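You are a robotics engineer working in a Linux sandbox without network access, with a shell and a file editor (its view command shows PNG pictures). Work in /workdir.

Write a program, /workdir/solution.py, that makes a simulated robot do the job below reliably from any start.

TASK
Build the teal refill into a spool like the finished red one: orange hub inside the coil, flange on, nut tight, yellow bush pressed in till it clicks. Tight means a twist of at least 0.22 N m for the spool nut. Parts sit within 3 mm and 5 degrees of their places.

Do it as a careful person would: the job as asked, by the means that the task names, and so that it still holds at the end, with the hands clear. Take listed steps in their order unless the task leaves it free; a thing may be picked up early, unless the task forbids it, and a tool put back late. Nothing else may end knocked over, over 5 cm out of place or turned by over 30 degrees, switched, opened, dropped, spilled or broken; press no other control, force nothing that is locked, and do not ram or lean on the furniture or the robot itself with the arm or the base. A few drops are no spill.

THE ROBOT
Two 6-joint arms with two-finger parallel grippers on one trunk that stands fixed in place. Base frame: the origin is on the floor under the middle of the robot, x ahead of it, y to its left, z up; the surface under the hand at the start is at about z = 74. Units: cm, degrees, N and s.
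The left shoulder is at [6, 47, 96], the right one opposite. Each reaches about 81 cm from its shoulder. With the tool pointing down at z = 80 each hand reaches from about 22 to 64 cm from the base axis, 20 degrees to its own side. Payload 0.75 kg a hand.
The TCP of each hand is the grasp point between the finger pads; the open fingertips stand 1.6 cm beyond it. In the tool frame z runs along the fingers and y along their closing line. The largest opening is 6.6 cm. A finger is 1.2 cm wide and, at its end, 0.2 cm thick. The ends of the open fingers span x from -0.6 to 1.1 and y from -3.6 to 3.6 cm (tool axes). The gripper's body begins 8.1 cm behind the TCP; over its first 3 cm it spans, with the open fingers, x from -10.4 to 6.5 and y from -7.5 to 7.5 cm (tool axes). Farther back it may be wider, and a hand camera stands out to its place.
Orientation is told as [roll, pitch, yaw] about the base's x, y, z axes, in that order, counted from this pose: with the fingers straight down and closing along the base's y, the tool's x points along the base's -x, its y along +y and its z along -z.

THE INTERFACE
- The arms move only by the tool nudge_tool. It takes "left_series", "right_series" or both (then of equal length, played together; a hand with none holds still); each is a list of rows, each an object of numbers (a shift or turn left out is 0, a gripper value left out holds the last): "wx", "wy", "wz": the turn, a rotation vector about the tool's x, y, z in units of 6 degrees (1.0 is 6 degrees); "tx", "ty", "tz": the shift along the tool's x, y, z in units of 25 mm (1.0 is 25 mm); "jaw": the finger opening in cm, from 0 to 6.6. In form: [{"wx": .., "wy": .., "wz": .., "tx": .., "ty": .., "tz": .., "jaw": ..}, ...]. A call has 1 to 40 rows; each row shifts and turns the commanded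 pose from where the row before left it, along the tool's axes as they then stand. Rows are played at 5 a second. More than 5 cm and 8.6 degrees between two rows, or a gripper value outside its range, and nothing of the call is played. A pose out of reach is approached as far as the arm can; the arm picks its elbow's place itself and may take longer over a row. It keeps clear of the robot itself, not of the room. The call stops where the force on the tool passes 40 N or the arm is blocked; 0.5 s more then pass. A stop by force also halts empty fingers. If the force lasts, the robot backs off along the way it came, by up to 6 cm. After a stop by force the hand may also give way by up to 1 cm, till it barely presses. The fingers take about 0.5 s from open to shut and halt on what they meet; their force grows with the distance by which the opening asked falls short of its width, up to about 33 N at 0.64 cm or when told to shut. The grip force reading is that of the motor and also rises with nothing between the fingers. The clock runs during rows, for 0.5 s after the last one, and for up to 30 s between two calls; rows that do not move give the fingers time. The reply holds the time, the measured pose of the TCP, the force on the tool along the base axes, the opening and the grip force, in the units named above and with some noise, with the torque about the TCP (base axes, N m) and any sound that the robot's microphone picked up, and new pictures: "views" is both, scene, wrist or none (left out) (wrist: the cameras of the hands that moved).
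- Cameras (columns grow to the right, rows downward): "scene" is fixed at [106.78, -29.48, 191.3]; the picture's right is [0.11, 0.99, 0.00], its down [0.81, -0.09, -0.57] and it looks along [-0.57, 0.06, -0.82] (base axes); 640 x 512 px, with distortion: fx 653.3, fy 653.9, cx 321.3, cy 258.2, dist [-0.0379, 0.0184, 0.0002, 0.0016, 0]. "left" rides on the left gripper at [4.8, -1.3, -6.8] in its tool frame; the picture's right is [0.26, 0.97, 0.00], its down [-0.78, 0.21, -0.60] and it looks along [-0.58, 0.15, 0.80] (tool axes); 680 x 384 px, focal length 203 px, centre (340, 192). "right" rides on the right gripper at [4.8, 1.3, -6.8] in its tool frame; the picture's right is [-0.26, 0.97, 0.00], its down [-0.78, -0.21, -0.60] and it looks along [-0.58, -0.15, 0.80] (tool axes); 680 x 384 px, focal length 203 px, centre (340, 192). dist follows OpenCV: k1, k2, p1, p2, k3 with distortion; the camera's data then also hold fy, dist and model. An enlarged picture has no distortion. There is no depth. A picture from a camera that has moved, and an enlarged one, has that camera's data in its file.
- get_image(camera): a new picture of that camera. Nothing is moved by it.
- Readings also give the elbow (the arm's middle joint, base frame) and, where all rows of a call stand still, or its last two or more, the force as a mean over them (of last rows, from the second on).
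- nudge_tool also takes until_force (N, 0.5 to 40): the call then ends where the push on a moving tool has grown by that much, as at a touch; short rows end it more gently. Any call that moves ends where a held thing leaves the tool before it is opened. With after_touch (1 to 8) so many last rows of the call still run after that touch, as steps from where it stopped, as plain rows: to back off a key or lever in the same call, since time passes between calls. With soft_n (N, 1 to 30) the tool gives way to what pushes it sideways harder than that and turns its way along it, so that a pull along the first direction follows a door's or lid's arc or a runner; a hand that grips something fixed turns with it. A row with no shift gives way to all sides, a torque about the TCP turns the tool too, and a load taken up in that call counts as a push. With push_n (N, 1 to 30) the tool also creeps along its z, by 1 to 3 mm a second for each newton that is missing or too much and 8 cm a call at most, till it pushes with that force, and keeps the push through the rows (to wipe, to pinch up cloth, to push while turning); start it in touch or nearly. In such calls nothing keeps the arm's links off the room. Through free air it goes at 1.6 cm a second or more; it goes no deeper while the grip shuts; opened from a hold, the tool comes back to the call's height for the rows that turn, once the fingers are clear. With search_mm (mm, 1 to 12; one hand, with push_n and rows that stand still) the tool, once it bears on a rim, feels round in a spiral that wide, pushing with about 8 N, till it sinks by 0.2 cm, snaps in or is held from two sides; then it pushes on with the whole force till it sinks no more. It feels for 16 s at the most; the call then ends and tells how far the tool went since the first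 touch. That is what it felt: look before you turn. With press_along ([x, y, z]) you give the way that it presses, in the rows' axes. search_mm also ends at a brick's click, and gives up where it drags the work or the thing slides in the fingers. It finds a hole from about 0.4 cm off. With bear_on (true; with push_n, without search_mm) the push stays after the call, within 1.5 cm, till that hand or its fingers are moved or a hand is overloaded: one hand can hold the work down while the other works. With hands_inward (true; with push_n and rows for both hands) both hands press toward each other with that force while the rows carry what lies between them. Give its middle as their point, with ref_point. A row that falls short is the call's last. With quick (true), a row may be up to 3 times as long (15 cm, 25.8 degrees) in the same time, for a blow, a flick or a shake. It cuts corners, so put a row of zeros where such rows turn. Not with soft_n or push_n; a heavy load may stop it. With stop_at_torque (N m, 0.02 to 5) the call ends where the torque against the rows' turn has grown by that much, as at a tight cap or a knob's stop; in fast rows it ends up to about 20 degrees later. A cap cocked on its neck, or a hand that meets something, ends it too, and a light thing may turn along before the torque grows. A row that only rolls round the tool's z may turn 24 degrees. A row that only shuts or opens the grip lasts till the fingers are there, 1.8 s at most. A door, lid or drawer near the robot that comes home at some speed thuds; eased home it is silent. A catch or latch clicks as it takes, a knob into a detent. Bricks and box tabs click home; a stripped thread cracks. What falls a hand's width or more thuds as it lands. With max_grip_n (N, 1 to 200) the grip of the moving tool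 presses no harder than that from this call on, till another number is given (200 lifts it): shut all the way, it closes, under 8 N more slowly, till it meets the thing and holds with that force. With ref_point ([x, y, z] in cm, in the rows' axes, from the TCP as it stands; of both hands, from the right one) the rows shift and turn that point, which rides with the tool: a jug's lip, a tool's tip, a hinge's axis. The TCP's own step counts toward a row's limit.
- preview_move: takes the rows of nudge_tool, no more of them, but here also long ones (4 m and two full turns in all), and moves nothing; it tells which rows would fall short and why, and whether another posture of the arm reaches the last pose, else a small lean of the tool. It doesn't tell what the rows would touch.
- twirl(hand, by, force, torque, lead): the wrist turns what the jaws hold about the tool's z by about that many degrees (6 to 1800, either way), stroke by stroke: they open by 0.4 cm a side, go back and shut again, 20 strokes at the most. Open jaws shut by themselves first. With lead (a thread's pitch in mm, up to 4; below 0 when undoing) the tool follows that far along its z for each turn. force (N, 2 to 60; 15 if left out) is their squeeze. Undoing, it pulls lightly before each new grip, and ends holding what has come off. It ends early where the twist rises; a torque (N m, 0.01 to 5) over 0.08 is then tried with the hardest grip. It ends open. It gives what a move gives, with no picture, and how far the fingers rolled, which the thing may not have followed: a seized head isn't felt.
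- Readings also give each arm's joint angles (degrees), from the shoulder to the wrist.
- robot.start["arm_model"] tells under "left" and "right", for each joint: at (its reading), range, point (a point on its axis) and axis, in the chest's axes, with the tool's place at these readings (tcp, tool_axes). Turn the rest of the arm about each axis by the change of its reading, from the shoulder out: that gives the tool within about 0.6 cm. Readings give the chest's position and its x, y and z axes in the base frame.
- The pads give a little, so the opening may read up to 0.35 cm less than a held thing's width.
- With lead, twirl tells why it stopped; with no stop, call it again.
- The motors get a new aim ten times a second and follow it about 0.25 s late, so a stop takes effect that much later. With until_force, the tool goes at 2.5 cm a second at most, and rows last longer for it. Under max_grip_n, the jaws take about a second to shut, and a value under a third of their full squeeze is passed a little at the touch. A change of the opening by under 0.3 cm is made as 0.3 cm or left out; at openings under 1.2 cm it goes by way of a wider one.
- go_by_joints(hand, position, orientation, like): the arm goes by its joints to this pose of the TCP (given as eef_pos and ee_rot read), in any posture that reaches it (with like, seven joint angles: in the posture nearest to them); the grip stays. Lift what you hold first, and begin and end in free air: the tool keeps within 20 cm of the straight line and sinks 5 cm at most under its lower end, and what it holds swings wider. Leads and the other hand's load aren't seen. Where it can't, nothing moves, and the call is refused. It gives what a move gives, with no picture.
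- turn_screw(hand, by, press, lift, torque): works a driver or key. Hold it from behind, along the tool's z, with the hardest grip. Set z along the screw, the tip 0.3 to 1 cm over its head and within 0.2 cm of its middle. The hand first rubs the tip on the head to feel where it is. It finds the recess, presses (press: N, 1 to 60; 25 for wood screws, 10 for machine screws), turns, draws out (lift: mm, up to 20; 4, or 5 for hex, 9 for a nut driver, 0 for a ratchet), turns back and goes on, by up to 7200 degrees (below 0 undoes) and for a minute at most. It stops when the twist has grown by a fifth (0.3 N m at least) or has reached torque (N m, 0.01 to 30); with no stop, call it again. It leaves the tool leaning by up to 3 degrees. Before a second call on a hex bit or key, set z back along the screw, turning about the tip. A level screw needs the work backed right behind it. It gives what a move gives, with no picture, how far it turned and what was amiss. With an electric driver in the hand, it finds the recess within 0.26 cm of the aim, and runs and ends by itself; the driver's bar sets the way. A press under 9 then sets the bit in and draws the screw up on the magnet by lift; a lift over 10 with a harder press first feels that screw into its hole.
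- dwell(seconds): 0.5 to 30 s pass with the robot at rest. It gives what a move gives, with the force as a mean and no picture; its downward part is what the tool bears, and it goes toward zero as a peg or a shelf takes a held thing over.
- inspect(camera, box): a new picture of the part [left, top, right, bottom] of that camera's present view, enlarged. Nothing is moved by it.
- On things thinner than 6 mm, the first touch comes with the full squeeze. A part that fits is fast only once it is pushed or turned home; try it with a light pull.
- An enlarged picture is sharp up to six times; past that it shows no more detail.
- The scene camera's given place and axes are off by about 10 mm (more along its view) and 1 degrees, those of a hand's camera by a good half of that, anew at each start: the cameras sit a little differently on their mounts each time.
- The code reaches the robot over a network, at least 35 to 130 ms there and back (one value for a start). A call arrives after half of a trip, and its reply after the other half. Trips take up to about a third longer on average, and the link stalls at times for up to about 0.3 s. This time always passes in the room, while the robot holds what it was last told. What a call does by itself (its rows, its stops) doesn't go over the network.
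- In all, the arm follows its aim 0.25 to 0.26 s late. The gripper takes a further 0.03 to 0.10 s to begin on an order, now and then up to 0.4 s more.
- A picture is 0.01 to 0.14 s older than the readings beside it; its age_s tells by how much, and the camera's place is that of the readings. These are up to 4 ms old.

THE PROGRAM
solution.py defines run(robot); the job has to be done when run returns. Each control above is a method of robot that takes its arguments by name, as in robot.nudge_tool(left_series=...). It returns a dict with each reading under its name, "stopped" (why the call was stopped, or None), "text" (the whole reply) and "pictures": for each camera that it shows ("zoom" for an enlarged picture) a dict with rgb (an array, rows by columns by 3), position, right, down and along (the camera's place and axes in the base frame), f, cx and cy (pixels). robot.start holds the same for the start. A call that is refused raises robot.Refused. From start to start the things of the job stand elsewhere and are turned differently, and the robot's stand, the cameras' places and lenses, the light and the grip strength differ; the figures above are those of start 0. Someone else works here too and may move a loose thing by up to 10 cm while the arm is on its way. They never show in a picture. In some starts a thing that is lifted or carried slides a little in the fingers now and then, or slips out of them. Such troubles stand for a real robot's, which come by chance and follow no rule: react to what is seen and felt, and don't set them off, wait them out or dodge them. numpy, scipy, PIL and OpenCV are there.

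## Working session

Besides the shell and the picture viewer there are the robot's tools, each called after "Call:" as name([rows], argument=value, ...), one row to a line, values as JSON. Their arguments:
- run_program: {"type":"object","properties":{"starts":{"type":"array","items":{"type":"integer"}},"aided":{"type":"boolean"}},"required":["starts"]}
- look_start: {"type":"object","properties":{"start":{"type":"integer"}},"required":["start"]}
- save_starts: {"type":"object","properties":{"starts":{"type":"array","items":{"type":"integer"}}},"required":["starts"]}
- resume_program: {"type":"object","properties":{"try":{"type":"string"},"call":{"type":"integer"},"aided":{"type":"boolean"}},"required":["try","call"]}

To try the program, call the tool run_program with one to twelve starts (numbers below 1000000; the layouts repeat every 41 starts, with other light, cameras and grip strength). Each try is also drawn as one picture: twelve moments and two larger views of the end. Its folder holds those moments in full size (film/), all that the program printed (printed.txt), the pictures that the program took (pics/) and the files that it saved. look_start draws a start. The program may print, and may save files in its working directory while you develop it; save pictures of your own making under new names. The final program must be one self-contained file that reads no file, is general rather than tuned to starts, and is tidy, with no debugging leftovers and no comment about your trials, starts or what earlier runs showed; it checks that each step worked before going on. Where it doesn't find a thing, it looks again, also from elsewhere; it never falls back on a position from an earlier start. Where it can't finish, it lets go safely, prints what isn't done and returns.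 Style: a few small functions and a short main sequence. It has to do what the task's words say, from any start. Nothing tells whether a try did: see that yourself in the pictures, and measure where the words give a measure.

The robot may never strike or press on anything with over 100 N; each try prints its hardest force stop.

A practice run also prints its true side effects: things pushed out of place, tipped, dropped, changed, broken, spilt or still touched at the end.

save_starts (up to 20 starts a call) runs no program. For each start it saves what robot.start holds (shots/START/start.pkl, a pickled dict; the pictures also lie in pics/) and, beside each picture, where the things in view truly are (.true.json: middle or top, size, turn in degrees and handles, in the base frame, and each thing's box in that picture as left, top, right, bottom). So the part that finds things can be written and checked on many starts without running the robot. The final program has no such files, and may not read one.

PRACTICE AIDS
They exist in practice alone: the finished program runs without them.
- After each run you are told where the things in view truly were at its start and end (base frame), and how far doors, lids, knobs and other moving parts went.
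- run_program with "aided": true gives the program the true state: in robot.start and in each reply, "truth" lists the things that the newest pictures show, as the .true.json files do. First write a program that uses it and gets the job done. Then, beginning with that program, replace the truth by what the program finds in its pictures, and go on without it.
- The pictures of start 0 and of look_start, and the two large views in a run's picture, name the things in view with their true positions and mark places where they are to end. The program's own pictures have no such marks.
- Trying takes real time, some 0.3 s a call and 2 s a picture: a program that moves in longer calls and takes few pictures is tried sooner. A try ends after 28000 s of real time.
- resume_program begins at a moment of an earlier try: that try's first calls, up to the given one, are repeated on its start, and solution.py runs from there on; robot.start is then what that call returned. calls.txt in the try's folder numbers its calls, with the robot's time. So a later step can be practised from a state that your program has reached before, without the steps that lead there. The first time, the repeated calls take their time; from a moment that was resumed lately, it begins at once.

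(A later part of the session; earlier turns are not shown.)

View /workdir/dev/ends_final.png

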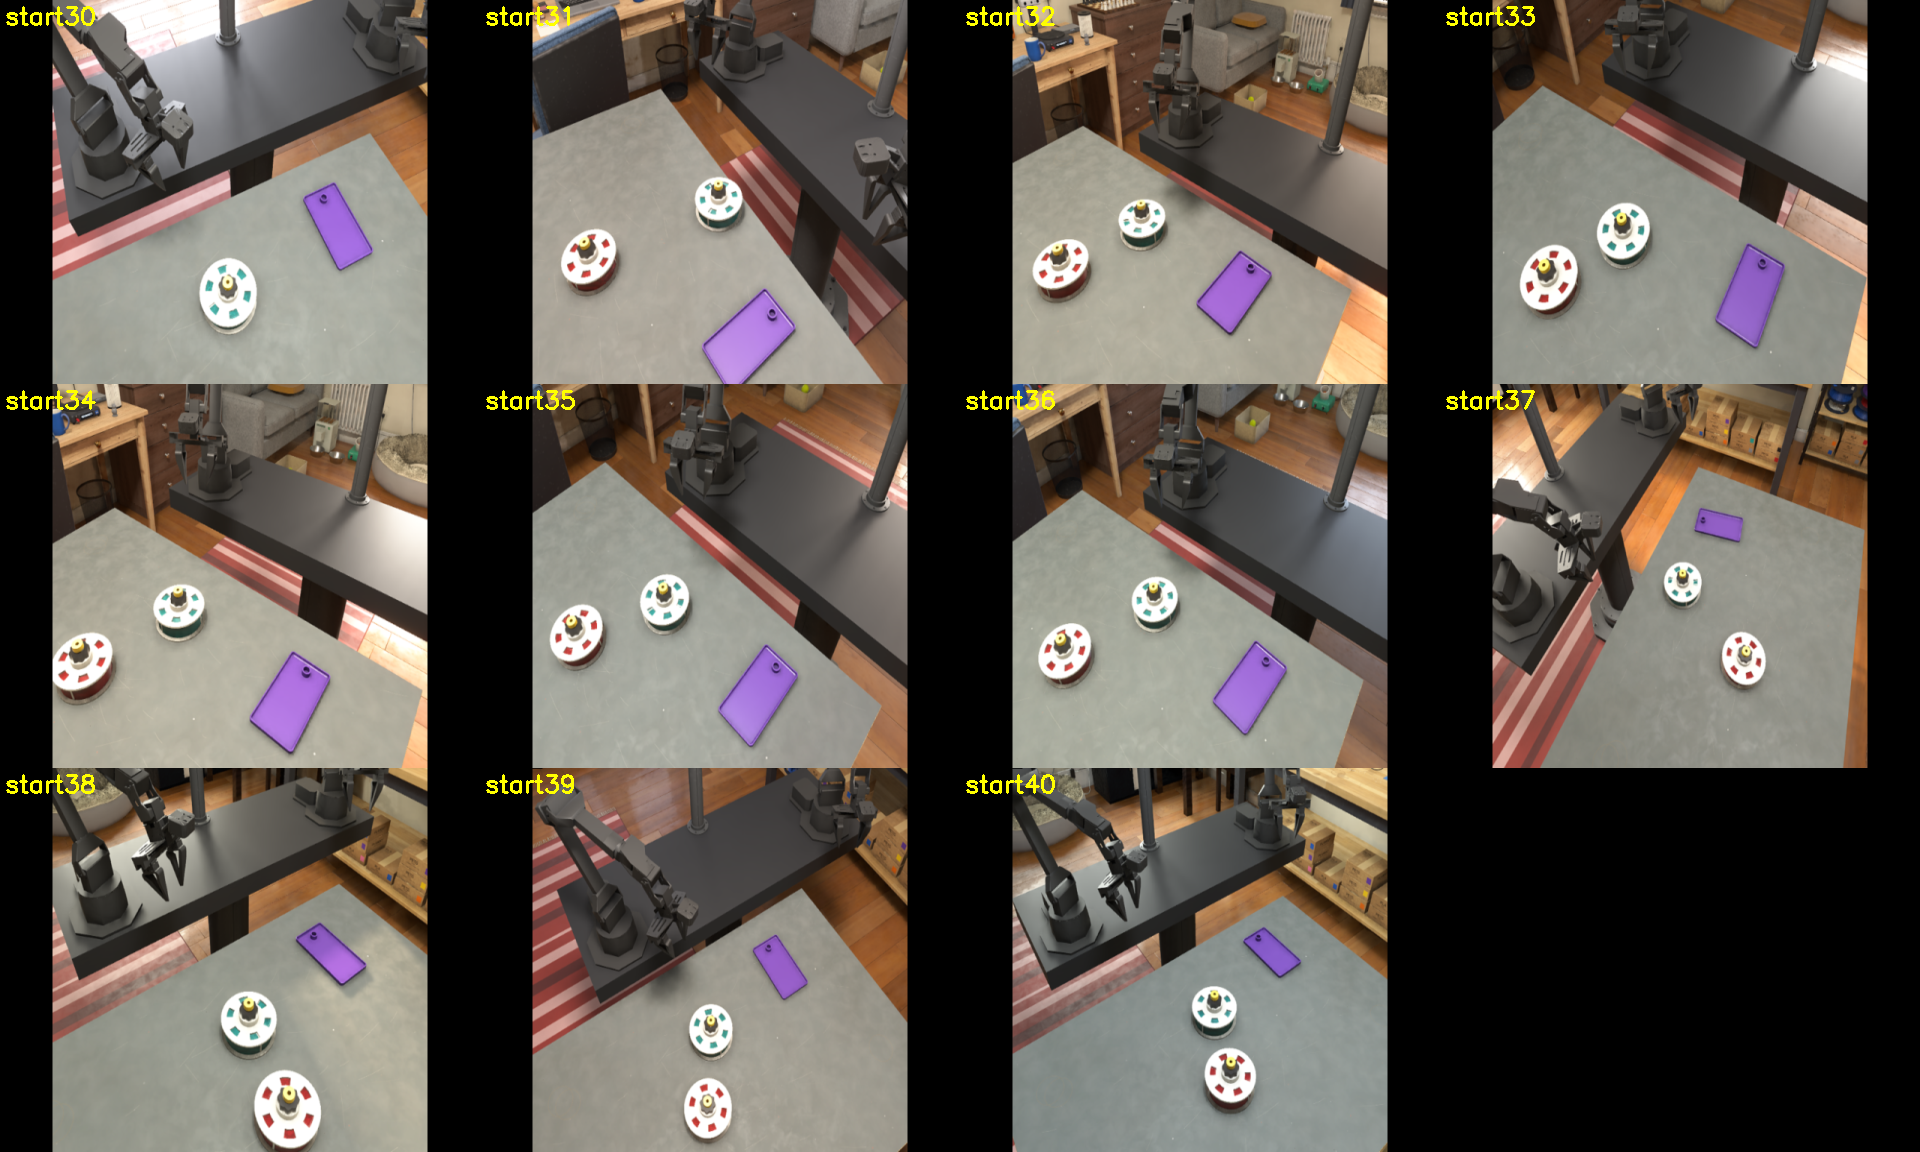

